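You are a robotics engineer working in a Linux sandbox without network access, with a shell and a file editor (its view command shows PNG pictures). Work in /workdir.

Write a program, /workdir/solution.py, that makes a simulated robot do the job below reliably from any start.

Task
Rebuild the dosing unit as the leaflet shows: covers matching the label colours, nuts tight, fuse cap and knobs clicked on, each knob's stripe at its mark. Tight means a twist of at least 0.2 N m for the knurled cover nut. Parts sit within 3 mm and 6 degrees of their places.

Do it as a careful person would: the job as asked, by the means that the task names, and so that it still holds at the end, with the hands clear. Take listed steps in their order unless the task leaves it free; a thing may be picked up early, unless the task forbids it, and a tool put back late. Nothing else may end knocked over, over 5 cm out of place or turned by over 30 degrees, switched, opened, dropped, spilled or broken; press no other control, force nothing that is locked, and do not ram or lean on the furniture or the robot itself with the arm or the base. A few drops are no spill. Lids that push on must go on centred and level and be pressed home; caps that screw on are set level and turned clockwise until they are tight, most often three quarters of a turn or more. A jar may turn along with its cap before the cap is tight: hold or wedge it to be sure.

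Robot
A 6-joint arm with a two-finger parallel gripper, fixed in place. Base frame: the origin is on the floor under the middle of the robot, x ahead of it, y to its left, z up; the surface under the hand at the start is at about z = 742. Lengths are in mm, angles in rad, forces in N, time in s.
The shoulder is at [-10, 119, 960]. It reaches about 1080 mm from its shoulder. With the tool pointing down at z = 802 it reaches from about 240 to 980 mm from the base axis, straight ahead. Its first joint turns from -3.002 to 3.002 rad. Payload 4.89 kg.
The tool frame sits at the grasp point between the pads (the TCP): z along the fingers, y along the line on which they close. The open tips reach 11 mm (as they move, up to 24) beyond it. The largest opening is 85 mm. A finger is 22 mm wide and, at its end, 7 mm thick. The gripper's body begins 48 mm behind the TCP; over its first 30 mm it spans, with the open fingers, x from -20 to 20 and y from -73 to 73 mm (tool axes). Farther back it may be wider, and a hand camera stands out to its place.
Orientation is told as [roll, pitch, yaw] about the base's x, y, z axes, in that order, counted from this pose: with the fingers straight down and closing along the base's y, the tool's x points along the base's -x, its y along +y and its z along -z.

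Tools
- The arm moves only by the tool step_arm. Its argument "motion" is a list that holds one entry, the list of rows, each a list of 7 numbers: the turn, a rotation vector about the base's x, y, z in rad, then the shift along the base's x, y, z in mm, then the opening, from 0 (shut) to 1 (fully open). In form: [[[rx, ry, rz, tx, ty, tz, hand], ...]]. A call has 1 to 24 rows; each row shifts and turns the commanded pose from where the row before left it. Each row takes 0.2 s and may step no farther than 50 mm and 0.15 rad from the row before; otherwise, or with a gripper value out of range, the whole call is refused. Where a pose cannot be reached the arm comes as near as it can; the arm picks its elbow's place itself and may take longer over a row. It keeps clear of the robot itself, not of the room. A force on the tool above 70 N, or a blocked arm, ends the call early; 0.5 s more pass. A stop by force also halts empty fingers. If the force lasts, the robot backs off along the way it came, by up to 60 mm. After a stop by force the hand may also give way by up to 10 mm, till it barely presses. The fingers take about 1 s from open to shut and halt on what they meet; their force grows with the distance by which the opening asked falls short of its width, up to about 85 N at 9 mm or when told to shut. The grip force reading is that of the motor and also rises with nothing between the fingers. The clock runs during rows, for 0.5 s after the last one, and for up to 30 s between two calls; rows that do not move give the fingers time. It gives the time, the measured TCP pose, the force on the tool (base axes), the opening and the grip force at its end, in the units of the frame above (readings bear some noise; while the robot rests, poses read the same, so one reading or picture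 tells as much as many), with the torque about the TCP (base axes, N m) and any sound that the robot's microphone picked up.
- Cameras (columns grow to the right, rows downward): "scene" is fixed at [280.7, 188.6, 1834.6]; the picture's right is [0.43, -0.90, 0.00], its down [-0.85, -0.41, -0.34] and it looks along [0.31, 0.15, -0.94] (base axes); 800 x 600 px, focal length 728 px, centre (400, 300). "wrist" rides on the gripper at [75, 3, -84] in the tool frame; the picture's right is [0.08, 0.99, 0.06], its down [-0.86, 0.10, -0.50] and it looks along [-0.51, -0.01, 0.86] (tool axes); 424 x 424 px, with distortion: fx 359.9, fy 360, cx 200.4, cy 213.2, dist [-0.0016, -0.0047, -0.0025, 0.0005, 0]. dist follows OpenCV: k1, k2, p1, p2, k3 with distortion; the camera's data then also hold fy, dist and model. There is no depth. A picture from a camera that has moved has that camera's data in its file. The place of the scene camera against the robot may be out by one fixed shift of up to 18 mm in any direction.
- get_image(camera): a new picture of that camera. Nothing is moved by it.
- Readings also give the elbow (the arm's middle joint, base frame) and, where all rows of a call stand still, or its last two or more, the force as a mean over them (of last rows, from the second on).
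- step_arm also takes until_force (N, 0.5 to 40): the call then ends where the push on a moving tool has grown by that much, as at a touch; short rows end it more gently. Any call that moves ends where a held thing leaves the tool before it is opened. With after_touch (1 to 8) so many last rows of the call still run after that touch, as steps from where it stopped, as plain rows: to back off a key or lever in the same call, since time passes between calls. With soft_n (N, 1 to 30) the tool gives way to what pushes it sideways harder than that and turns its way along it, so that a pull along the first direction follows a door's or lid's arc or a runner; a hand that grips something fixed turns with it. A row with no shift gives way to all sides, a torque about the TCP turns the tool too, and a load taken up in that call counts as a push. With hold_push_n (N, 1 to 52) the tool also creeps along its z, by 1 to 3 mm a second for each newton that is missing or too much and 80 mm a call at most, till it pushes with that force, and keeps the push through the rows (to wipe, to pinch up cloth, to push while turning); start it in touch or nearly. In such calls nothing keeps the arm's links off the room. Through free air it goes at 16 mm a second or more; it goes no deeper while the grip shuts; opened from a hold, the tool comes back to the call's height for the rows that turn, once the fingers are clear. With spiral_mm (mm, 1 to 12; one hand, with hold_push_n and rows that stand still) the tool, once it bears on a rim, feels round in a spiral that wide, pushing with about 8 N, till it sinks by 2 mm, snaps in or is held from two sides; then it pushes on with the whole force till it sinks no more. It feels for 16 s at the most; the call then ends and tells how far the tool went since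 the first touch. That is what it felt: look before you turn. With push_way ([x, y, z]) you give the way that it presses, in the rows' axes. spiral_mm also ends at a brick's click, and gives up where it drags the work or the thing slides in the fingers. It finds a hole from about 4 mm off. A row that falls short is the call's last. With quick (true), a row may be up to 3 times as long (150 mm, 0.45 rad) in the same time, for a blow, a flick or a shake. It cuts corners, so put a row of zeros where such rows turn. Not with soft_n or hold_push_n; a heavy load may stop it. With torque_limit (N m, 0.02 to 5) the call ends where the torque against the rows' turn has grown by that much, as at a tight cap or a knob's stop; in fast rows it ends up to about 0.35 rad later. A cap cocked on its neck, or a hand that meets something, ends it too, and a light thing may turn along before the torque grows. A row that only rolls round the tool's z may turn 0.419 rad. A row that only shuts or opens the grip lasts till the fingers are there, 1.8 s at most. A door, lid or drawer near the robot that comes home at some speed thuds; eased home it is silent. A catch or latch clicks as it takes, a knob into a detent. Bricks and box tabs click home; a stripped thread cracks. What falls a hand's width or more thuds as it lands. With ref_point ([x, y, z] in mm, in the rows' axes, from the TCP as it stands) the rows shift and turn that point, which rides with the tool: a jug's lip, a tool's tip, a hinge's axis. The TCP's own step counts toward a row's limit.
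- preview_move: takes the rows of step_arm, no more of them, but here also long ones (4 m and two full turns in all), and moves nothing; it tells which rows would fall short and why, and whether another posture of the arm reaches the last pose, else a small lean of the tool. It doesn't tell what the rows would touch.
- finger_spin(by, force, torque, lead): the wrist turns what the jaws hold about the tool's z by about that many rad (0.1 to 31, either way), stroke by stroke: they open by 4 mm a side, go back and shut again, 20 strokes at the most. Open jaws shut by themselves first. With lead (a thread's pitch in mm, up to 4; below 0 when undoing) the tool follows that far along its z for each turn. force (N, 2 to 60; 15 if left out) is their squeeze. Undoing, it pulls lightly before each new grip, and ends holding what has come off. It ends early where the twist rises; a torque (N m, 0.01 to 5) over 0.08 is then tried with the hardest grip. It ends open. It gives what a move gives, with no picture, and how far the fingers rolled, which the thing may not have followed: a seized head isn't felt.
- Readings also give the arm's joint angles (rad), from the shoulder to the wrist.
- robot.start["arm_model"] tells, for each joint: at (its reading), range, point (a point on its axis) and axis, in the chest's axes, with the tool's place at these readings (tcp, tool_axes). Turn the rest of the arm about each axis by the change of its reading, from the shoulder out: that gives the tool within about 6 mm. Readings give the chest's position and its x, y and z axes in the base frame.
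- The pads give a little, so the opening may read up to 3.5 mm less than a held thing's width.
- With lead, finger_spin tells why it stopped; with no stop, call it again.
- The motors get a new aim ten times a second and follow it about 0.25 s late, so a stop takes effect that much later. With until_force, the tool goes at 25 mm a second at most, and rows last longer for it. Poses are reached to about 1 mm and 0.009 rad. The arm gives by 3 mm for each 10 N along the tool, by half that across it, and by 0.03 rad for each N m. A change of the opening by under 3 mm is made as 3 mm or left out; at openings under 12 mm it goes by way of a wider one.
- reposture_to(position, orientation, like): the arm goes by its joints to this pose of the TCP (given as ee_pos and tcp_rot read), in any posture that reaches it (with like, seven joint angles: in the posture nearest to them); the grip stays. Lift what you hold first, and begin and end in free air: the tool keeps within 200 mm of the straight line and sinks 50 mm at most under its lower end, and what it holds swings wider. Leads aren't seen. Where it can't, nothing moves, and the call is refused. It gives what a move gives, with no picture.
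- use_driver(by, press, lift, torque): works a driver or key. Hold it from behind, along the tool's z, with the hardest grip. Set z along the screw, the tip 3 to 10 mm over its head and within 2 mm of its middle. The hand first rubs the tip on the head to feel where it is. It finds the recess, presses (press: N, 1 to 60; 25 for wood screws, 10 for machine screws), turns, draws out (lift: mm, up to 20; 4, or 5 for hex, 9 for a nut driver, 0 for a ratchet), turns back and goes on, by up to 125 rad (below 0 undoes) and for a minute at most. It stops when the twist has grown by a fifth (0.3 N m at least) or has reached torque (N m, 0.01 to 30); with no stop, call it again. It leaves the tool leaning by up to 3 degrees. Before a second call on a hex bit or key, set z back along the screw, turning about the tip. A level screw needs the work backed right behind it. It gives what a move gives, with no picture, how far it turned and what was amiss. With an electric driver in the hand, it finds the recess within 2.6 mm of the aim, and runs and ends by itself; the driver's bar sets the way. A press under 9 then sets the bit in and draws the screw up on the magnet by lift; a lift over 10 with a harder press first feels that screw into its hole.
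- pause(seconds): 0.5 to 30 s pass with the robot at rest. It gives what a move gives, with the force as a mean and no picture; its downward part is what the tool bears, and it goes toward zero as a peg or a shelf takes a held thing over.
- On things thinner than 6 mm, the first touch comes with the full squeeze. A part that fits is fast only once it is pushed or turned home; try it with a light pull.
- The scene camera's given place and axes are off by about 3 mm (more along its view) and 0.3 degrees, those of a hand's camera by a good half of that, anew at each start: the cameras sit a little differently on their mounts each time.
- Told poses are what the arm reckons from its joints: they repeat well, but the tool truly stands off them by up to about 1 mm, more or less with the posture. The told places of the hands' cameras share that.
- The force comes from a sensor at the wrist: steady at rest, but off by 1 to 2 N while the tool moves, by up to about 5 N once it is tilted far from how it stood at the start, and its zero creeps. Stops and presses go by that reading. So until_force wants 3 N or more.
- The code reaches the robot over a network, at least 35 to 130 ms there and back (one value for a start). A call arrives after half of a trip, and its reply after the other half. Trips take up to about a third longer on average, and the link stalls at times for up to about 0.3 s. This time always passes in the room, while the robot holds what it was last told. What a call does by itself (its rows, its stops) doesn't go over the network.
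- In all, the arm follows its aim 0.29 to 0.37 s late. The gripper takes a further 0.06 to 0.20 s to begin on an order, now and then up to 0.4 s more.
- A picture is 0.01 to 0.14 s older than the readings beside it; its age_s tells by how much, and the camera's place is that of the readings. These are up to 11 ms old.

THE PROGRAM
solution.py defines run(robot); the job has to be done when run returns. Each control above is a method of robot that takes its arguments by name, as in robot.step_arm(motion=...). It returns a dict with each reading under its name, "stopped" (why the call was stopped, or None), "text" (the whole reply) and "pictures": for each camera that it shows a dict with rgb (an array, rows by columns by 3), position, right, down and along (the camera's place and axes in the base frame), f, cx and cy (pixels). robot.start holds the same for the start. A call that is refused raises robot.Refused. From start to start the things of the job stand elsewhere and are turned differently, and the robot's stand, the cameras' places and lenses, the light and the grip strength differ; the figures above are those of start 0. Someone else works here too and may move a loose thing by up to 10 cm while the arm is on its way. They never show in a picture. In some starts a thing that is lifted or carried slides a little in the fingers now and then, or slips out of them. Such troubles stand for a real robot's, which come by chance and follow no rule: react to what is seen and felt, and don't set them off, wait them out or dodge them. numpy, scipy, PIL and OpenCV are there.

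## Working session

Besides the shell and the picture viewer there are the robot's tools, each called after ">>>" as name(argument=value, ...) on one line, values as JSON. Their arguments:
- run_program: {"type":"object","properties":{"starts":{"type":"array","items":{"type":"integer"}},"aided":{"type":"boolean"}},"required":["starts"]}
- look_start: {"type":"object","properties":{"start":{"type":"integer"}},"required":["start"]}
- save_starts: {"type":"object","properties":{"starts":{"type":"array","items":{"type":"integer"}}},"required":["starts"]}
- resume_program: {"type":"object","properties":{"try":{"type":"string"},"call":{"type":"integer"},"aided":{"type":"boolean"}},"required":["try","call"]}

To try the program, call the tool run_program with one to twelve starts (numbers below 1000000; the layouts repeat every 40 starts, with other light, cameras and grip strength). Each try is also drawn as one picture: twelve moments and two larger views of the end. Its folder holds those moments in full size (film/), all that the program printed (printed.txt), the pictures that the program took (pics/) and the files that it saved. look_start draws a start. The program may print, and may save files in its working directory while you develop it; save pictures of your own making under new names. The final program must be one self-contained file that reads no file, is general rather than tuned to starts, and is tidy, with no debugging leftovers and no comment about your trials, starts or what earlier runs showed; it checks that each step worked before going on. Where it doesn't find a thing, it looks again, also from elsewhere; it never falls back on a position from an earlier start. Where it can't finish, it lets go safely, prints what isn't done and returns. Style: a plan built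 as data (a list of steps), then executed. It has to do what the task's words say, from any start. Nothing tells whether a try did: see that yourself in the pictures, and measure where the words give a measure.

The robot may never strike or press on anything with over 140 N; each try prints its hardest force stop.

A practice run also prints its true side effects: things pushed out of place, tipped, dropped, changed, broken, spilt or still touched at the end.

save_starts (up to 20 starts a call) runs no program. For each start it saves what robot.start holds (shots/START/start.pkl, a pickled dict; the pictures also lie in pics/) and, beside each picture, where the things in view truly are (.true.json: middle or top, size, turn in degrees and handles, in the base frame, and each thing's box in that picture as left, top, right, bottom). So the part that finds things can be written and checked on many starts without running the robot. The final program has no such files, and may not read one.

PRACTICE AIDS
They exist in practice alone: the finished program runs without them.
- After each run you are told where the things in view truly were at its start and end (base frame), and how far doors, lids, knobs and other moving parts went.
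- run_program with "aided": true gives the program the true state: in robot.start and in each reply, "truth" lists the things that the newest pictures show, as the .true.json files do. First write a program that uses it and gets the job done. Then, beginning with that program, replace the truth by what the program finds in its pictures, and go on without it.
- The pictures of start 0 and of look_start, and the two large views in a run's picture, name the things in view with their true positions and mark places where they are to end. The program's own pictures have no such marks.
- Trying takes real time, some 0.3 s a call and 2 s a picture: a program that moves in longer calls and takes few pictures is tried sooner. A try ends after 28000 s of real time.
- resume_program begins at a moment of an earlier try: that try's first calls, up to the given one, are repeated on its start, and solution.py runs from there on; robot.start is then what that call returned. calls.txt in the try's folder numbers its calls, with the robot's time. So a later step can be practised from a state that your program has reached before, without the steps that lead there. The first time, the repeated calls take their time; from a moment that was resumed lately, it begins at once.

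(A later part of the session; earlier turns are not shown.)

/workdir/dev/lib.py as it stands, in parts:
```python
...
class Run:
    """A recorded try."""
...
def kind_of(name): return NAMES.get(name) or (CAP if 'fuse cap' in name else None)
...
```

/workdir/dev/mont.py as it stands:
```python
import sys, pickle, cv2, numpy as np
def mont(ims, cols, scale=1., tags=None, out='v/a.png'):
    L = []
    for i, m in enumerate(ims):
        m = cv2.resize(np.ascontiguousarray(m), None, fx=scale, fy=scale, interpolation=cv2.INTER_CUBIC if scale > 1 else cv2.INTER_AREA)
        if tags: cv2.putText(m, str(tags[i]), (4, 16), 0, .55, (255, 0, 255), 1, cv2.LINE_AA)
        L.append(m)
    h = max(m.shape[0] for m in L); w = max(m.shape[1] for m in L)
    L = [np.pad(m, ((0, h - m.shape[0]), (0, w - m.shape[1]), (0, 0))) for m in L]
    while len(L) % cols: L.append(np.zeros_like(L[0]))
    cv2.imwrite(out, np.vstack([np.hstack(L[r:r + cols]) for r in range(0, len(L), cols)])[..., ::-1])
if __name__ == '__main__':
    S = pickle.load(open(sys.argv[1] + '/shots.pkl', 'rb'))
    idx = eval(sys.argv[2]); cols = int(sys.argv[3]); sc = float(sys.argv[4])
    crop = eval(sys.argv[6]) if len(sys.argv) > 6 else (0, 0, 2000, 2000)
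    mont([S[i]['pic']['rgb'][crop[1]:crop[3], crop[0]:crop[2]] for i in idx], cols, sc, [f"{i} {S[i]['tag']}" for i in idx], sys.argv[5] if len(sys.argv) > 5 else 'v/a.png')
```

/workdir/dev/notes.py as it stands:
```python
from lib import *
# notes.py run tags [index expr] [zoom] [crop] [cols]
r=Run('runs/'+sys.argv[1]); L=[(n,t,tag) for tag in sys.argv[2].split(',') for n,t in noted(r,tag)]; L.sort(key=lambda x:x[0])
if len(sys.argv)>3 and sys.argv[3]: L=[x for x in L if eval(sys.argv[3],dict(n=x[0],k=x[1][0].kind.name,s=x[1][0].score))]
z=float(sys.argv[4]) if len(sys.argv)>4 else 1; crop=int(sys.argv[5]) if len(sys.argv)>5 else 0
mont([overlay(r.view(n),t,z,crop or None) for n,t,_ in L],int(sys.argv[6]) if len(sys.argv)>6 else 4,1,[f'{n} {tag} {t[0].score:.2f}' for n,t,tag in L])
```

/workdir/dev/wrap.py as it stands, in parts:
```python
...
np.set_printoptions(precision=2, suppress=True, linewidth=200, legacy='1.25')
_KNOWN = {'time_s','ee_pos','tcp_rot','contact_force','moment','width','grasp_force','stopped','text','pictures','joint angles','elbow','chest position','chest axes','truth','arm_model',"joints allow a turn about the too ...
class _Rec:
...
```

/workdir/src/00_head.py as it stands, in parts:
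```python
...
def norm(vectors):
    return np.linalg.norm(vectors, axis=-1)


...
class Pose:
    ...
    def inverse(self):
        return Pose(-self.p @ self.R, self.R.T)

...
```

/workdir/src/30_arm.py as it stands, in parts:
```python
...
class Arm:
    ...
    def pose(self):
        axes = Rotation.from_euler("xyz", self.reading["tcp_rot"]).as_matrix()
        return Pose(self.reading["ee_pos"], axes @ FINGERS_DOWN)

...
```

View /workdir/v/a.png

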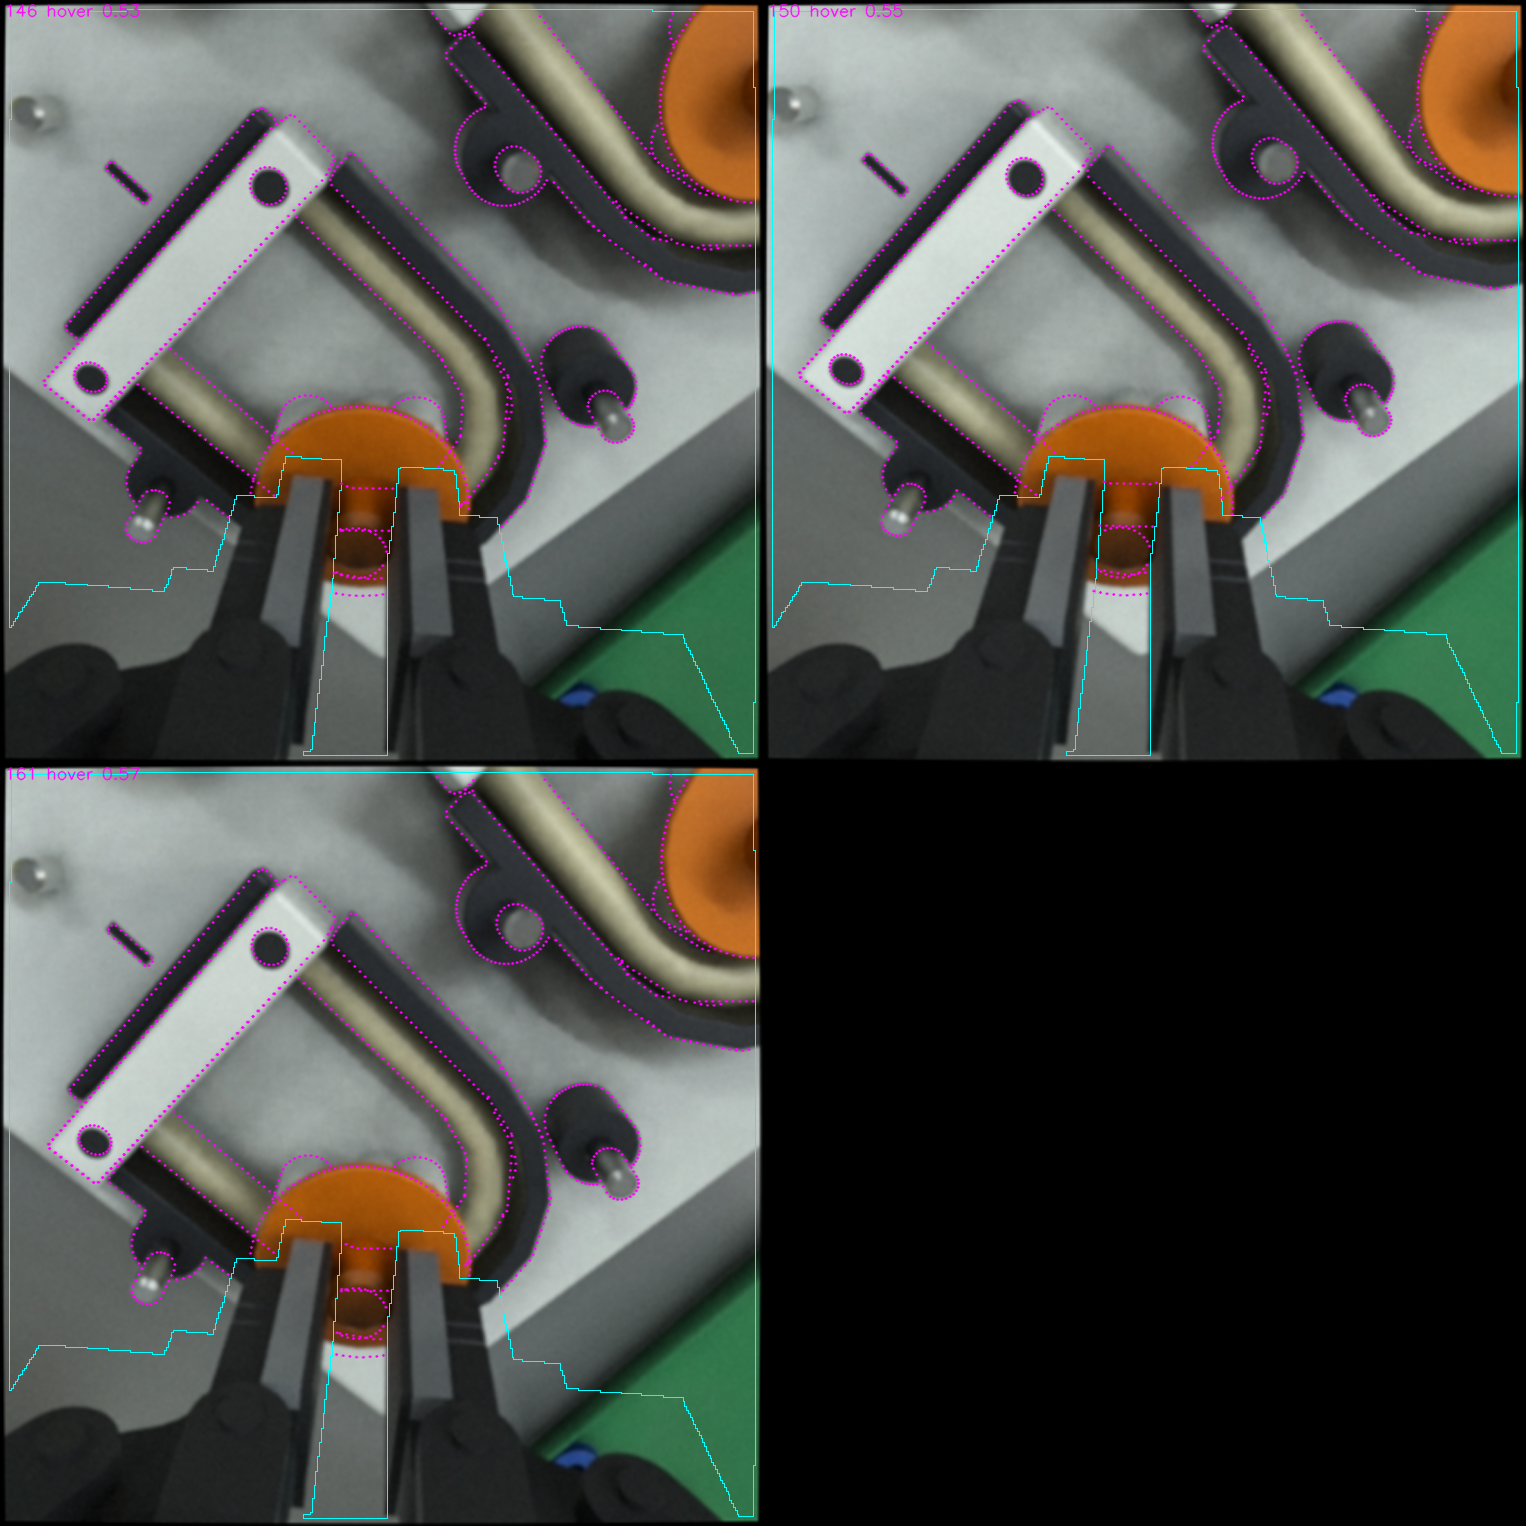

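```bash
cd /workdir && cat > dev/events.py <<'E'
from lib import *
for d in sorted(glob.glob('runs/'+sys.argv[1]+'*')):
    r=Run(d); A=r.arm; prev=None; out=[]; calls=0; pp=None
    for e in r.log[1:]:
        R=e['reply']
        if 'ee_pos' not in R: continue
        A.reading=R; cur=None
        if R['grasp_force']>20 and R['width']>4:
            T=[t for t in R['truth'] if kind_of(t['name'])]
            t=min(T,key=lambda t:norm((np.subtract(t['centre'],A.pose([0,0,25])))*[.4,.4,1]),default=None)
            if t and norm(A.pose.inverse()(t['centre'])[:2])<(45 if 'tube' in t['name'] else 6): cur=(t['name'],A.pose.inverse()(t['centre']),t['tilt'])
        if cur and prev and cur[0]==prev[0] and e['who'][-1] in('fly','recover'):
            calls+=1; dd=cur[1]-prev[1]
            if 1.6<norm(dd)<20: out.append(f"#{e['n']} {cur[0][-5:]} {dd.round(1)} tilt{prev[2]}>{cur[2]}")
        if R['stopped'] and 'left the tool' in R['stopped']: out.append(f"#{e['n']} OUT")
        prev=cur
    print(d[5:],calls,*out)
E
python3 dev/events.py 009; grep -B8 -A4 -m1 "no longer" runs/009_start1003/printed.txt | cut -c1-140;  grep -B4 -m1 "out of reach" runs/009_start1003/printed.txt | cut -c1-260; python3 dev/notes.py 009_start1003 pregrasp "s<.3" 1 0 2
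```

```text
009_start1000 21 #355  fuse [ 0.5  0.6 14.3] tilt0>0
009_start1001 24 #40  tube [-1.6 -2.   0.3] tilt0>0 #62  tube [ 1.4 -0.1 -0.9] tilt0>0 #96  tube [ 1.7 -1.4 -0.4] tilt0>1 #168 r hub [ 2.1  0.2 -0.7] tilt0>0 #219 cover [ 0.3 -2.3 -0.6] tilt0>0 #250 cover [ 1.9 -1.3  0.6] tilt0>0 #282 r nut [1.4 1.3 0.2] tilt0>0
009_start1002 2
009_start1003 6
009_start1004 27 #145 r hub [ 0.1 -0.5  2.5] tilt0>0 #162 r hub [ 0.5 -0.1  2.3] tilt0>1 #166 OUT
009_start1005 26 #187 cover [ 0.8  0.4 -2.2] tilt0>0
009_start1015 3 #61  tube [ 1.3 -0.   4.5] tilt0>1 #74  tube [-0.1  0.   1.9] tilt0>0
009_start1037 15 #40  tube [-0.5 -0.5  7. ] tilt0>1
  #117 locate/look get_image
  #118 look/fly 6  t281.4 [482.0, 642.3, 886.1] [-0.007, -0.001, 0.981] F[-0.4, 0.4, 1.1] Mz0.0 w85.2/0.1 
  #119 locate/look get_image
locate hub 0.62 [484.29 635.21 734.35] [(0.48, array([484.22, 635.24, 734.35]))]
grasp 35.9 lean 0.0 gaps [50.0, 50.0, 23.9]
  #120 pick/fly 5  t286.5 [483.5, 635.2, 821.8] [0.004, 0.0, 1.05] F[-0.1, 0.2, 1.2] Mz0.03 w50.1/0.1 
  #121 take/pick get_image
pregrasp 0.25 [-0.07 -0.34  0.  ] -39.0
SETBACK the hub is no longer where it was
  #122 perform/recover 5  t288.4 [483.7, 635.0, 861.7] [0.004, 0.0, 1.05] F[-0.5, 0.2, -0.2] Mz0.01 w50.1/0.1 
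  #123 look/fly 4  t289.9 [480.8, 642.2, 885.3] [0.003, 0.0, 0.983] F[0.2, -0.1, -0.2] Mz0.0 w85.2/0.1 
  #124 locate/look get_image
locate hub 0.48 [484.22 635.24 734.35] []
  #184 sweep/look get_image
  #185 look/fly 24  t457.2 [285.3, -259.5, 961.4] [0.002, -0.002, -0.897] F[-0.4, 1.3, 0.8] Mz0.0 w85.2/0.1 
  #186 look/fly 3  t458.5 [274.0, -303.3, 961.8] [0.0, -0.002, -0.981] F[-0.2, 0.5, 0.3] Mz0.01 w85.2/0.1 
  #187 sweep/look get_image
  #188 look/fly 21  t464.4 [216.6, -126.0, 961.2] [-0.003, 0.0, -0.279] F[-0.1, 0.0, -0.4] Mz0.0 w85.2/0.0 {'out of reach, approached as far as the arm can': "row 7 (row 7: the arm would meet the robot's body; short by 34.0 mm and 0.122 rad)"}
```

View /workdir/v/a.png

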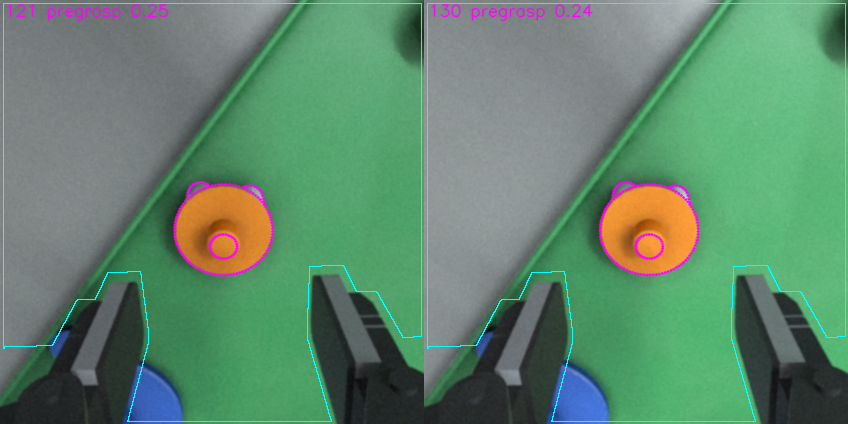

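```bash
cd /workdir && ls && wc -l src/*.py && cat build.sh && cat src/00_head.py src/10_shapes.py
```

```text
__pycache__
build.sh
dev
pics
runs
shots
solution.py
src
start0
v
   91 src/00_head.py
  191 src/10_shapes.py
  268 src/20_view.py
  103 src/25_detect.py
  159 src/30_arm.py
   45 src/35_relief.py
  175 src/40_cell.py
  263 src/50_work.py
   46 src/60_plan.py
 1341 total
#!/bin/bash
# build.sh [extra files...]: join src/*.py and the extras into solution.py; with no extras, lines marked DEV are dropped
cd /workdir; python3 - "$@" <<'PY'
import glob, sys
s='\n\n\n'.join(open(f).read().strip('\n') for f in sorted(glob.glob('src/*.py'))+sys.argv[1:])+'\n'
if len(sys.argv)==1: s=''.join(l for l in s.splitlines(True) if '# DEV' not in l)
open('solution.py','w').write(s)
PY
python3 -m py_compile solution.py
"""Rebuild the dosing unit: tubes, hubs, covers, nuts, fuse, fuse cap and knobs.

Things are found by fitting the outlines of simple solid models to the hand camera's
pictures. Lengths are in mm, angles in rad; model lengths are nominal and are multiplied
by the scale that is measured on the unit.
"""
from copy import copy
from dataclasses import dataclass, replace
from functools import cached_property, lru_cache
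from itertools import permutations, product

import cv2
import numpy as np
from scipy import ndimage
from scipy.linalg import block_diag
from scipy.spatial.transform import Rotation

# ------------------------------------------------------------------------------ geometry

UP = np.array([0.0, 0.0, 1.0])
FINGERS_DOWN = np.diag([-1.0, 1.0, -1.0])


def turn(vector):
    return cv2.Rodrigues(np.asarray(vector, float))[0]


def turn_vector(matrix):
    return Rotation.from_matrix(matrix).as_rotvec()


def yawed(angle):
    return turn(UP * angle)


def wrap(angle, period=2 * np.pi):
    return (angle + period / 2) % period - period / 2


def heading(angle):
    return np.array([np.cos(angle), np.sin(angle), 0.0])


def bearing(vector):
    return np.arctan2(vector[1], vector[0])


def norm(vectors):
    return np.linalg.norm(vectors, axis=-1)


def unit_vector(vectors):
    return vectors / np.maximum(norm(vectors), 1e-9)[..., None]


def at_height(point, z):
    return np.array([point[0], point[1], z], float)


class Pose:
    """A rigid transform; `a @ b` chains two of them and `a(points)` applies one."""

    def __init__(self, p=(0, 0, 0), R=np.eye(3)):
        self.p, self.R = np.array(p, float), np.array(R, float)

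    def __call__(self, points):
        return np.asarray(points, float) @ self.R.T + self.p

    def __matmul__(self, other):
        return Pose(self(other.p), self.R @ other.R)

    def inverse(self):
        return Pose(-self.p @ self.R, self.R.T)

    def shifted(self, offset):
        return Pose(self.p + offset, self.R)

    def raised_to(self, z):
        return Pose(at_height(self.p, z), self.R)

    def nudged(self, step):
        """Shift by step[:3] and turn by step[3:6], both in the outer frame's axes."""
        return Pose(self.p + step[:3], turn(step[3:6]) @ self.R)

    @property
    def yaw(self):
        return bearing(self.R[:, 0])

    @property
    def tilt(self):
        return np.arccos(np.clip(self.R[2, 2], -1, 1))
# -------------------------------------------------------------------------------- models

# Nominal colours. They only tell which way the colour steps across an edge; zero stands
# for a surface that may look lighter or darker than what is beside it.
PAINTS = {
    "unknown": (0, 0, 0), "steel": (0, 0, 0), "chrome": (0, 0, 0), "face": (0, 0, 0),
    "tray": (45, 120, 65), "deck": (205, 205, 205), "white": (200, 200, 200),
    "dark": (50, 50, 55), "hole": (5, 5, 5), "grey": (115, 120, 125),
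    "cream": (215, 195, 160), "orange": (230, 110, 35), "red": (200, 50, 45),
    "blue": (45, 95, 190), "yellow": (225, 190, 35), "label": (150, 110, 80),
}
PAINT_NAMES = list(PAINTS)
PAINT_COLOURS = np.array(list(PAINTS.values()), float)


def disc(radius, z, x=0.0, y=0.0, corners=32):
    a = np.arange(corners) * 2 * np.pi / corners
    return np.c_[x + radius * np.cos(a), y + radius * np.sin(a), np.full(corners, z)]


def cylinder(radius, z0, z1, x=0.0, y=0.0, corners=32):
    return np.vstack([disc(radius, z0, x, y, corners), disc(radius, z1, x, y, corners)])


def prism(corners, z0, z1):
    return np.array([[x, y, z] for x, y in corners for z in (z0, z1)], float)


def box(x0, x1, y0, y1, z0, z1):
    return prism([(x0, y0), (x1, y0), (x1, y1), (x0, y1)], z0, z1)


class Shape:
    """A thing as a list of convex solids, each (corner points, paint)."""

    def __init__(self, solids):
        self.solids = solids
        self.points = np.vstack([points for points, _ in solids])
        self.starts = np.cumsum([0] + [len(points) for points, _ in solids])
        self.paints = np.array([PAINT_NAMES.index(paint) for _, paint in solids])
        self.middles = np.array([points.mean(0) for points, _ in solids])
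        self.bases = np.array([points[:, 2].min() for points, _ in solids]).round(1)
        self.thick = np.array([np.ptp(points[:, 2]) > 0 for points, _ in solids])


# The unit's frame lies in the middle of its deck, with y from the labels to the pumps.
DECK_HEIGHT = 60.0
BAYS = (-96.0, 0.0, 96.0)
PUMP_Y, KNOB_Y, LABEL_Y = 30.0, -58.0, -80.5
HOLDER_X = 48.0
STUD_RADIUS, STUD_ANGLE = 46.0, np.radians(-30)
TRAY_FLOOR, TRAY_RIM = 4.0, 12.0
BRIDGE_LENGTH = 65.4
HOUSING = np.vstack([box(x, x + 50, -91, 91, -DECK_HEIGHT, 0) for x in range(-150, 150, 50)])
UNIT_BULK = np.vstack([HOUSING, box(-145, 145, -72, 70, 0, 40)])


def stud_place(bay, side):
    return (np.array([bay, PUMP_Y, 0]) + side * STUD_RADIUS * heading(STUD_ANGLE))[:2]


def u_path(radius, leg_end, pieces):
    """Corners (x, y, outward direction) of a U whose bend lies around the origin."""
    bend = [(radius * np.cos(a), radius * np.sin(a), a) for a in np.linspace(0, np.pi, pieces + 1)]
    return [(radius, leg_end, 0.0), *bend, (-radius, leg_end, np.pi)]


def unit_shape():
    solids = [(cylinder(13.9, 0, 13.6, HOLDER_X, KNOB_Y), "dark"),
              (cylinder(9.9, 13.6, 23, HOLDER_X, KNOB_Y), "dark")]
    for bay in BAYS:
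        outer, inner = ([(bay + x, PUMP_Y + y) for x, y, _ in u_path(radius, -42.1, 8)]
                        for radius in (35.9, 31.25))
        solids += [(prism(outer[i:i + 2] + inner[i:i + 2], 0, 15.6), "dark") for i in range(10)]
        solids += [(box(bay - 29.6, bay + 29.6, -29.5, -26, 0, 8.5), "dark"),
                   (box(bay - 1.1, bay + 1.1, -44, -34, 0, 0), "dark"),
                   (box(bay - 31.95, bay + 31.95, LABEL_Y - 6.45, LABEL_Y + 6.45, 0, 0), "label")]
        for side in (-1, 1):
            solids += [(cylinder(7.9, 0, 15.8, *stud_place(bay, side)), "dark"),
                       (cylinder(3, 21.5, 31, *stud_place(bay, side), 12), "steel")]
    return Shape(solids)


def tube_shape():
    a = np.arange(12) * np.pi / 6
    rings = [[x, y, 5] + 5 * (np.outer(np.cos(a), heading(out)) + np.outer(np.sin(a), UP))
             for x, y, out in u_path(25.1, -43.5, 6)]
    return Shape([(np.vstack(rings[i:i + 2]), "cream") for i in range(8)]
                 + [(box(-32.7, 32.7, -54.9, -43.5, z, 23.3), "white") for z in (0, 11)]
                 + [(disc(3.1, 23.5, x, -49.2, 12), "dark") for x in (-25, 25)])


def hub_shape():
    rollers = [(cylinder(5.4, 1.3, 13, x, y, 16), "white") for x, y, _ in disc(14, 0, corners=4)]
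    return Shape(rollers + [(cylinder(19, 13, 15), "orange"), (cylinder(5.8, 15, 26), "orange"),
                            (disc(4.9, 27), "face")])


def cover_shape(colour):
    solids = [(cylinder(36.6, 0, 4.7, corners=48), colour), (box(-46, 46, -8, 8, 0, 4.7), colour),
              (cylinder(12, 5, 21), colour), (disc(11.8, 20.8), "face")]
    for x in (-STUD_RADIUS, STUD_RADIUS):
        solids += [(cylinder(9.5, 0, 4.7, x), colour), (disc(3.4, 4.7, x, 0, 12), "face")]
    return Shape(solids)


def nut_shape():
    return Shape([(cylinder(11, 0.4, 13), "chrome"), (disc(10.9, 13.2), "steel"),
                  (disc(3.2, 13.3, corners=16), "hole")])


def knob_shape():
    return Shape([(cylinder(11.95, 0.3, 16.4), "dark"),
                  (box(-1.4, 1.4, 0, 11.3, 16.8, 16.8), "white")])


def cap_shape():
    return Shape([(cylinder(13.9, 0.3, 27.8), "grey"), (disc(13.8, 27.9), "steel")])


def fuse_shape():
    return Shape([(cylinder(5.15, 0.5, 9, corners=16), "chrome"),
                  (cylinder(5, 9, 29, corners=16), "white"),
                  (cylinder(5.15, 29, 37.3, corners=16), "chrome"),
                  (disc(5, 37.5, corners=16), "steel")])


@dataclass(frozen=True, eq=False)
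class Kind:
    name: str
    shape: Shape
    level: float                # height of the edges by which it is searched for
    fold: int = 0               # turns about its axis that look alike; 0 for a round thing
    radius: float = 0.0
    height: float = 0.0
    hold: tuple = (0, 0, 0)     # the point midway between the finger tips
    width: float = 0.0          # between the pads
    threshold: float = 0.6      # the score from which a match is believed


UNIT = Kind("dosing unit", unit_shape(), 8, fold=1)
TUBE = Kind("tube", tube_shape(), 5, 1, 55, 23.5, (0, -49.2, 11), 11.5)
HUB = Kind("hub", hub_shape(), 14, 4, 19.5, 27, (0, 0, 17), 12, 0.45)
COVERS = {colour: Kind(f"{colour} cover", cover_shape(colour), 3, 2, 55.5, 22, (0, 0, 7.5), 24, 0.45)
          for colour in ("red", "blue", "yellow")}
NUT = Kind("nut", nut_shape(), 13.2, 0, 11, 14, (0, 0, 4), 22)
FUSE = Kind("fuse", fuse_shape(), 37.5, 0, 5.2, 38, (0, 0, 26), 10.3, 0.65)
CAP = Kind("fuse cap", cap_shape(), 27.9, 0, 14, 29, (0, 0, 12), 28)
KNOB = Kind("knob", knob_shape(), 16.4, 1, 12, 17, (0, 0, 4), 24)


@dataclass(eq=False)
class Thing:
    kind: Kind
    pose: Pose
    scale: float = 1.0
    ground: str = "unknown"     # the paint that lies behind it
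    score: float = 0.0          # share of its outline that the pictures confirm
    shape: Shape = None

    def __post_init__(self):
        self.shape = self.shape or self.kind.shape

    def at(self, points):
        return self.pose(np.multiply(points, self.scale))

    @property
    def corners(self):
        return self.at(self.shape.points)

    @property
    def upright(self):
        return self.pose.tilt < 0.3

    @property
    def middle(self):
        return self.at([0, 0, self.kind.level if self.upright else self.kind.height / 2])

    def moved(self, shift=(0, 0, 0), yaw=0.0):
        """The thing turned about its middle and then shifted."""
        change = Pose(self.middle + shift, yawed(yaw)) @ Pose(-self.middle)
        return replace(self, pose=change @ self.pose)

    def solids(self):
        return [self.at(points) for points, _ in self.shape.solids]

    def overlaps(self, other):
        """Whether, seen from above, one of the two lies largely within the other."""
        a, b = (cv2.convexHull(np.float32(thing.corners[:, :2])) for thing in (self, other))
        shared = cv2.intersectConvexConvex(a, b)[0]
        return shared > 0.35 * min(cv2.contourArea(a), cv2.contourArea(b))
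```

```bash
cd /workdir && cat src/20_view.py src/25_detect.py
```

```text
# ------------------------------------------------------------------------------ pictures

def tip_reach(width):
    """How far the finger tips reach beyond the TCP at this opening."""
    return np.sqrt(57.5 ** 2 - (width / 2 - 5.5) ** 2) - 33.0


def hand_boxes(width):
    """The gripper as boxes in the tool frame."""
    tip, half = tip_reach(width), width / 2
    finger = [box(-11, 11, half, half + 7.5, tip - 38, tip),
              box(-7.5, 7.5, half + 7, half + 14.5, tip - 38, tip - 8),
              box(-14, 14, half + 1, half + 33, tip - 60, tip - 39),
              box(-19.5, 19.5, half + 1, half + 16, tip - 75, tip - 41),
              box(-14, 14, half + 1, min(half + 46, 74), tip - 78, tip - 58)]
    return finger + [part * [1, -1, 1] for part in finger] + [box(-20, 20, -73, 73, -90, -50),
                                                              box(-40, 40, -45, 45, -240, -70)]


def camera_pose(picture):
    axes = np.column_stack([picture["right"], picture["down"], picture["along"]])
    return Pose(picture["position"], Rotation.from_matrix(axes).as_matrix())


def sample(image, pixels, mode=cv2.INTER_LINEAR):
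    """The image's values at an (a, b, 2) array of pixel places; zero outside it."""
    return cv2.remap(image, pixels.astype(np.float32), None, mode)


def fill_hull(image, pixels, value):
    hull = cv2.convexHull(np.round(np.clip(pixels, -4e3, 4e3) * 16).astype(np.int32))
    cv2.fillConvexPoly(image, hull, value, cv2.LINE_8, 4)


class View:
    """An undistorted picture, its camera's pose and a mask of the pixels that show the room."""

    def __init__(self, picture, camera, tool=None, width=None):
        self.camera, self.tool = camera, tool
        self.focal = np.array([picture["f"], picture.get("fy", picture["f"])])
        self.centre = np.array([picture["cx"], picture["cy"]])
        self.rgb = np.asarray(picture["rgb"], np.float32)
        self.free = np.ones(self.rgb.shape[:2], np.uint8)
        if "dist" in picture:
            K = np.array([[self.focal[0], 0, self.centre[0]], [0, self.focal[1], self.centre[1]],
                          [0, 0, 1]])
            grid = cv2.initUndistortRectifyMap(K, np.asarray(picture["dist"], float), None, K,
                                               self.free.shape[::-1], cv2.CV_32FC2)[0]
            self.rgb = sample(self.rgb, grid, cv2.INTER_CUBIC)
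            self.free = sample(self.free, grid, cv2.INTER_NEAREST)
        if tool is not None:
            for points in hand_boxes(width):
                fill_hull(self.free, self.project(tool(points)), 0)
        self.free = cv2.erode(self.free, np.ones((7, 7), np.uint8), borderValue=0)
        self.rgb = cv2.GaussianBlur(self.rgb, (0, 0), 0.6)
        self.slope = norm(np.dstack(np.gradient(cv2.GaussianBlur(self.rgb, (0, 0), 0.8), axis=(0, 1))))

    def project(self, points, camera=None):
        camera = camera or self.camera
        local = (points - camera.p) @ camera.R
        return local[..., :2] / np.maximum(local[..., 2:], 5.0) * self.focal + self.centre

    def cast(self, pixels, z):
        """Where the rays through these pixels meet the level plane at height z."""
        flat = (np.asarray(pixels, float) - self.centre) / self.focal
        rays = flat @ self.camera.R[:, :2].T + self.camera.R[:, 2]
        return self.camera.p + rays * (z - self.camera.p[2]) / rays[..., 2:]

    def distance(self, z):
        return norm(self.cast(self.centre, z) - self.camera.p)

    def shows(self, points):
        pixels = self.project(np.atleast_2d(points))[None]
        return sample(self.free, pixels, cv2.INTER_NEAREST)[0] > 0

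    def without(self, points):
        """A copy in which what these points enclose is masked out."""
        view = copy(self)
        view.free = self.free.copy()
        points = points[(points - self.camera.p) @ self.camera.R[:, 2] > 20]
        if len(points):
            fill_hull(view.free, self.project(points), 0)
        return view

    def colours(self, points):
        return sample(self.rgb, self.project(np.atleast_2d(points))[None])[0]


# ------------------------------------------------------------------------- outline fitting

@dataclass
class Outline:
    """Sample points on the visible edges of a shape in one view."""
    ends: np.ndarray        # the two model corners between which each sample lies
    share: np.ndarray       # how far along from the first to the second
    normals: np.ndarray     # outward, in the picture
    lengths: np.ndarray     # px of edge that each sample counts for
    inner: np.ndarray       # paint on either side
    outer: np.ndarray

    def points(self, shape):
        a, b = shape.points[self.ends[:, 0]], shape.points[self.ends[:, 1]]
        return a + (b - a) * self.share[:, None]


def trace(view, thing):
    """Draw the thing back to front and return its visible edges between different paints."""
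    shape = thing.shape
    pixels = view.project(thing.at(shape.points))
    eye = thing.pose.inverse()(view.camera.p) / thing.scale
    nearness = -norm(shape.middles[:, :2] - eye[:2])
    order = np.lexsort((nearness, shape.thick, -abs(shape.bases - eye[2])))
    layers = np.zeros(np.multiply(view.free.shape, 3), np.uint8)
    ends, ranks = [], []
    for rank, index in enumerate(order, 1):
        first, last = shape.starts[index:index + 2]
        fill_hull(layers, pixels[first:last] * 3, rank)
        hull = first + cv2.convexHull(np.float32(pixels[first:last]), returnPoints=False)[:, 0]
        ends.append(np.c_[hull, np.roll(hull, -1)])
        ranks.append(np.full(len(hull), rank))
    ends, ranks = np.vstack(ends), np.concatenate(ranks)
    spans = pixels[ends[:, 1]] - pixels[ends[:, 0]]
    counts = np.clip(np.ceil(norm(spans) / 4), 1, 80).astype(int)
    edge = np.repeat(np.arange(len(ends)), counts)
    share = (np.arange(len(edge)) - (np.cumsum(counts) - counts)[edge] + 0.5) / counts[edge]
    places = pixels[ends[edge, 0]] + spans[edge] * share[:, None]
    normals = unit_vector(spans[edge][:, ::-1] * [1, -1])
    sides = places[:, None] + normals[:, None] * np.array([-0.8, 1.2])[:, None]
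    seen = sample(layers, sides * 3, cv2.INTER_NEAREST)
    paint = np.r_[PAINT_NAMES.index(thing.ground), shape.paints[order]]
    own, outer = paint[ranks[edge]], paint[seen[:, 1]]
    keep = ((paint[seen[:, 0]] == own) & (outer != own) & (seen[:, 1] < ranks[edge])
            & sample(view.free, sides, cv2.INTER_NEAREST).all(1))
    mirrored = (own == PAINT_NAMES.index("chrome")) & (seen[:, 1] == 0)
    lengths = (norm(spans) / counts)[edge] * np.where(mirrored, 0.3, 1.0)
    return Outline(*(x[keep] for x in (ends[edge], share, normals, lengths, own, outer)))


def find_edges(view, outline, places, span):
    """Search along each normal; return the offset (px) and the strength of the best edge."""
    steps = np.arange(-span - 1.0, span + 1.01, 0.5)
    line = places[:, None] + outline.normals[:, None] * steps[:, None]
    along = outline.normals[:, None, ::-1] * [1, -1]
    profile = sum(sample(view.rgb, line + along * k) for k in (-1.2, 0, 1.2)) / 3
    fall = profile[:, :-2] - profile[:, 2:]
    inner, outer = PAINT_COLOURS[outline.inner], PAINT_COLOURS[outline.outer]
    known = inner.any(1) & outer.any(1) & (norm(inner - outer) > 60)
    response = np.where(known[:, None], np.einsum("nkc,nc->nk", fall, unit_vector(inner - outer)),
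                        norm(fall))
    before, here, after = response[:, :-2], response[:, 1:-1], response[:, 2:]
    peak = (here >= before) & (here > after) & (here > 0)
    peak &= sample(view.free, line[:, 2:-2], cv2.INTER_NEAREST) > 0
    best = np.argmax(peak * here * np.exp(-0.5 * (steps[2:-2] / span) ** 2), axis=1)
    a, b, c, found = (x[np.arange(len(best)), best] for x in (before, here, after, peak))
    between = 0.25 * (a - c) / np.minimum(a - 2 * b + c, -1e-6)
    return steps[2:-2][best] + between * found, b * found


def freedom(shift=(0, 0, 0), spin=(0, 0, 0), scale=0.0, mount=0.0, frame=np.eye(3)):
    """How far a fit may move a thing along a frame's axes, resize it and correct the camera's mount."""
    sizes = np.r_[shift, spin, scale, mount * np.array([3, 3, 3, 0.005, 0.005, 0.005])]
    return (sizes[:, None] * block_diag(frame.T, frame.T, np.eye(7)))[sizes > 0]


ON_FLOOR = freedom((8, 8, 0), (0, 0, 0.2))


def adjusted(thing, step):
    """The thing and the mount correction that a vector like those of freedom() stands for."""
    moved = replace(thing, pose=thing.pose.nudged(step), scale=thing.scale + step[6])
    return moved, Pose().nudged(step[7:])


def fit(views, thing, axes=ON_FLOOR, spans=(4, 3, 2, 1.5)):
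    """Pull the thing's outline onto the pictures' edges, searching ever less far (px).

    Returns the fitted thing and the correction of the camera's mount.
    """
    x = np.zeros(len(axes))
    score = 0.0
    for span in spans:
        current, mount = adjusted(thing, x @ axes)
        matches, strengths, lengths = [], [], []
        for view in views:
            outline = trace(view, current)
            if len(outline.share):
                points = outline.points(thing.shape)
                places = view.project(current.at(points), view.camera @ mount)
                offsets, strength = find_edges(view, outline, places, span)
                matches.append((view, points, outline.normals,
                                places + outline.normals * offsets[:, None]))
                strengths.append(strength)
                lengths.append(outline.lengths)
        if not matches:
            return replace(thing, score=0.0), Pose()

        def misses(x):
            moved, mount = adjusted(thing, x @ axes)
            return np.concatenate([
                ((view.project(moved.at(points), view.camera @ mount) - edges) * normals).sum(1)
                for view, points, normals, edges in matches])

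        strengths, lengths = np.concatenate(strengths), np.concatenate(lengths)
        miss = misses(x)
        slopes = np.array([(misses(x + step) - miss) / 1e-3 for step in np.eye(len(x)) * 1e-3])
        for _ in range(4 if len(x) else 0):
            weights = lengths * np.minimum(strengths / 15, 1) / (1 + (miss * 3 / span) ** 2) ** 2
            step = -np.linalg.solve(slopes * weights @ slopes.T + 2 * np.eye(len(x)),
                                    slopes * weights @ miss + 2 * x)
            x, miss = x + step, miss + step @ slopes
        hits = np.clip(strengths / 4 - 0.5, 0, 1) * np.exp(-0.5 * (miss / 0.8) ** 2)
        score = hits @ lengths / lengths.sum()
    fitted, mount = adjusted(thing, x @ axes)
    return replace(fitted, score=score), mount


def edge_field(view, grid):
    """Edge directions on a grid of room points, as doubled angles of length up to 1."""
    pixels = view.project(grid)
    stride = np.median(norm(pixels[1:] - pixels[:-1]))
    rgb = sample(cv2.GaussianBlur(view.rgb, (0, 0), max(0.6 * stride, 0.5)), pixels)
    gy, gx = np.gradient(rgb, axis=(0, 1))
    xx, yy, xy = (gx * gx).sum(2), (gy * gy).sum(2), (gx * gy).sum(2)
    gain = sample(view.free, pixels, cv2.INTER_NEAREST) / (xx + yy + 25)
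    return (xx - yy) * gain, 2 * xy * gain


def search(view, thing, reach, cell, yaws=(0.0,), count=1):
    """Slide the thing's outline over a square around it; return the best matches."""
    middle = thing.middle
    size = int(norm((thing.corners - middle)[:, :2]).max() / cell) + 4
    ticks = np.arange(-int(reach / cell) - size, int(reach / cell) + size + 1) * cell
    grid = middle + np.dstack([*np.meshgrid(ticks, ticks), np.zeros((len(ticks),) * 2)])
    fields = edge_field(view, grid)
    depth = 1.5 * cell * norm(view.camera.p - middle) / reach
    best, best_yaw = np.zeros(grid.shape[:2]), np.zeros(grid.shape[:2])
    for yaw in yaws:
        turned = thing.moved(yaw=yaw)
        outline = trace(view, turned)
        if len(outline.share) < 8:
            continue
        points = turned.at(outline.points(thing.shape))
        places = view.project(points)
        flat = view.cast(places, middle[2])
        along = view.cast(places + outline.normals[:, ::-1] * [1, -1], middle[2]) - flat
        angles = 2 * np.arctan2(along[:, 0], -along[:, 1])
        weights = outline.lengths * np.exp(-((points[:, 2] - middle[2]) / depth) ** 2) + 1e-9
        cells = np.clip(np.round((flat - middle) / cell).astype(int) + size, 0, 2 * size)
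        match = 0.0
        for values, wanted in zip(fields, (np.cos(angles), np.sin(angles))):
            kernel = np.zeros((2 * size + 1,) * 2, np.float32)
            np.add.at(kernel, (cells[:, 1], cells[:, 0]), wanted * weights / weights.sum())
            match = match + cv2.filter2D(values, -1, kernel, borderType=cv2.BORDER_CONSTANT)
        best_yaw[match > best] = yaw
        best = np.maximum(best, match)
    best, best_yaw, grid = (x[size:-size, size:-size] for x in (best, best_yaw, grid))
    peaks = np.argwhere((best == ndimage.maximum_filter(best, size // 2 * 2 + 1)) & (best > 0.25))
    peaks = sorted(map(tuple, peaks), key=lambda peak: -best[peak])[:count]
    return [replace(thing.moved(grid[peak] - middle, best_yaw[peak]), score=best[peak])
            for peak in peaks]


def best_of(things):
    return max(things, key=lambda thing: thing.score, default=None)


def all_turns(fold, step):
    return np.arange(0, 2 * np.pi / fold - 1e-6, np.radians(step)) if fold else np.zeros(1)
# ------------------------------------------------------------------------ telling things apart

def greenness(rgb):
    return (rgb[..., 1] - np.maximum(rgb[..., 0], 0.9 * rgb[..., 2])) / (rgb[..., 1] + 10)


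def tint(rgb):
    """Index of the paint whose hue and saturation lie nearest; all greys count as white."""
    choices = np.array([PAINT_NAMES.index(name) for name in
                        ("white", "tray", "orange", "red", "blue", "yellow")])
    likeness = unit_vector(np.add(rgb, 20.0)) @ unit_vector(PAINT_COLOURS[choices] + 20).T
    return choices[np.argmax(likeness, axis=-1)]


def beside_edges(view, thing):
    """The thing's outline, with the colours just inside and just outside of it."""
    outline = trace(view, thing)
    if len(outline.share) < 8:
        return None
    places = view.project(thing.at(outline.points(thing.shape)))
    return outline, *sample(view.rgb, np.stack([places + k * outline.normals for k in (-2, 3)]))


def on_tray(view, thing):
    sides = beside_edges(view, replace(thing, ground="unknown"))
    return bool(sides) and np.mean(greenness(sides[2][sides[0].outer == 0]) > 0.2) > 0.5


def colour_score(view, thing):
    """Share of the outline along which the thing has the tint that it should have."""
    sides = beside_edges(view, thing)
    if not sides:
        return 0.0
    outline, inside, _ = sides
    weights = outline.lengths * ~np.isin(outline.inner, [PAINT_NAMES.index(name) for name in
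                                                         ("chrome", "face", "hole")])
    return weights @ (tint(inside) == tint(PAINT_COLOURS[outline.inner])) / (weights.sum() + 1e-6)


def in_view(view, thing):
    return view.shows(thing.at(thing.shape.points)).mean()


def plainness(view, thing):
    """Share of the thing's silhouette that has a plain floor around it."""
    outline = trace(view, replace(thing, ground="unknown"))
    rim = outline.outer == 0
    if rim.sum() < 8:
        return 0.0
    places = view.project(thing.at(outline.points(thing.shape)))[rim]
    band = places[:, None] + outline.normals[rim, None] * np.arange(4, 10)[:, None]
    return outline.lengths[rim] @ (sample(view.slope, band).max(1) < 9) / outline.lengths[rim].sum()


def rated(view, thing):
    doubt = min(colour_score(view, thing) / 0.75, 1.0) * min(0.5 + 0.7 * plainness(view, thing), 1.0)
    return replace(thing, score=thing.score * doubt)


def resting(kind, point, scale, lying=False):
    if lying:
        return Thing(kind, Pose(point + UP * kind.radius * scale, turn([np.pi / 2, 0, 0])), scale)
    return Thing(kind, Pose(point), scale)


def spot_parts(view, table, scale):
    """All the matches in the picture for parts that rest on the table or in a tray."""
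    centre = view.cast(view.centre + [0, 20], table + TRAY_FLOOR / 2)
    reach = 0.65 * norm(view.camera.p - centre)
    patterns = [resting(kind, centre, scale) for kind in (TUBE, HUB, COVERS["red"], NUT, FUSE, CAP, KNOB)]
    patterns.append(resting(FUSE, centre, scale, lying=True))
    for pattern in patterns:
        cell, step = (2.0, 8) if pattern.kind.radius > 30 else (1.0, 15)
        yaws = all_turns(pattern.kind.fold if pattern.upright else 2, step)
        for match in search(view, pattern, reach, cell, yaws, 12):
            tray = on_tray(view, match)
            level = match.middle[2] + TRAY_FLOOR * (0.5 if tray else -0.5)
            match = match.moved(view.cast(view.project(match.middle), level) - match.middle)
            match.ground = "tray" if tray else "unknown"
            if match.kind in COVERS.values():
                match = max((replace(match, kind=kind, shape=None) for kind in COVERS.values()),
                            key=lambda cover: colour_score(view, cover))
            if match.score > 0.4 and colour_score(view, match) > 0.3 and in_view(view, match) > 0.7:
                yield rated(view, fit([view], match)[0])


def with_rollers_found(views, hub):
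    """The upright hub, turned so that its rollers cover the light patches under its disc."""
    yaws, merits = all_turns(HUB.fold, 2), 0.0
    for view in views:
        def drawn(solids):
            mask = np.zeros(view.free.shape, np.uint8)
            for points in solids:
                fill_hull(mask, view.project(points), 1)
            return mask > 0
        under = (drawn([hub.at(cylinder(19.5, 0, 13))]) & (view.free > 0)
                 & ~ndimage.binary_dilation(drawn(hub.solids()[4:]), iterations=2))
        if under.sum() > 20:
            light = view.rgb[under][:, [0, 2]].min(1)
            light = (light - light.mean()) / (light.std() + 3)
            merits += np.array([drawn(hub.moved(yaw=yaw).solids()[:4])[under] @ light for yaw in yaws])
    merits = ndimage.gaussian_filter1d(merits + 0 * yaws, 2, mode="wrap")
    return hub.moved(yaw=wrap(yaws[np.argmax(merits)], np.pi / 2))
```

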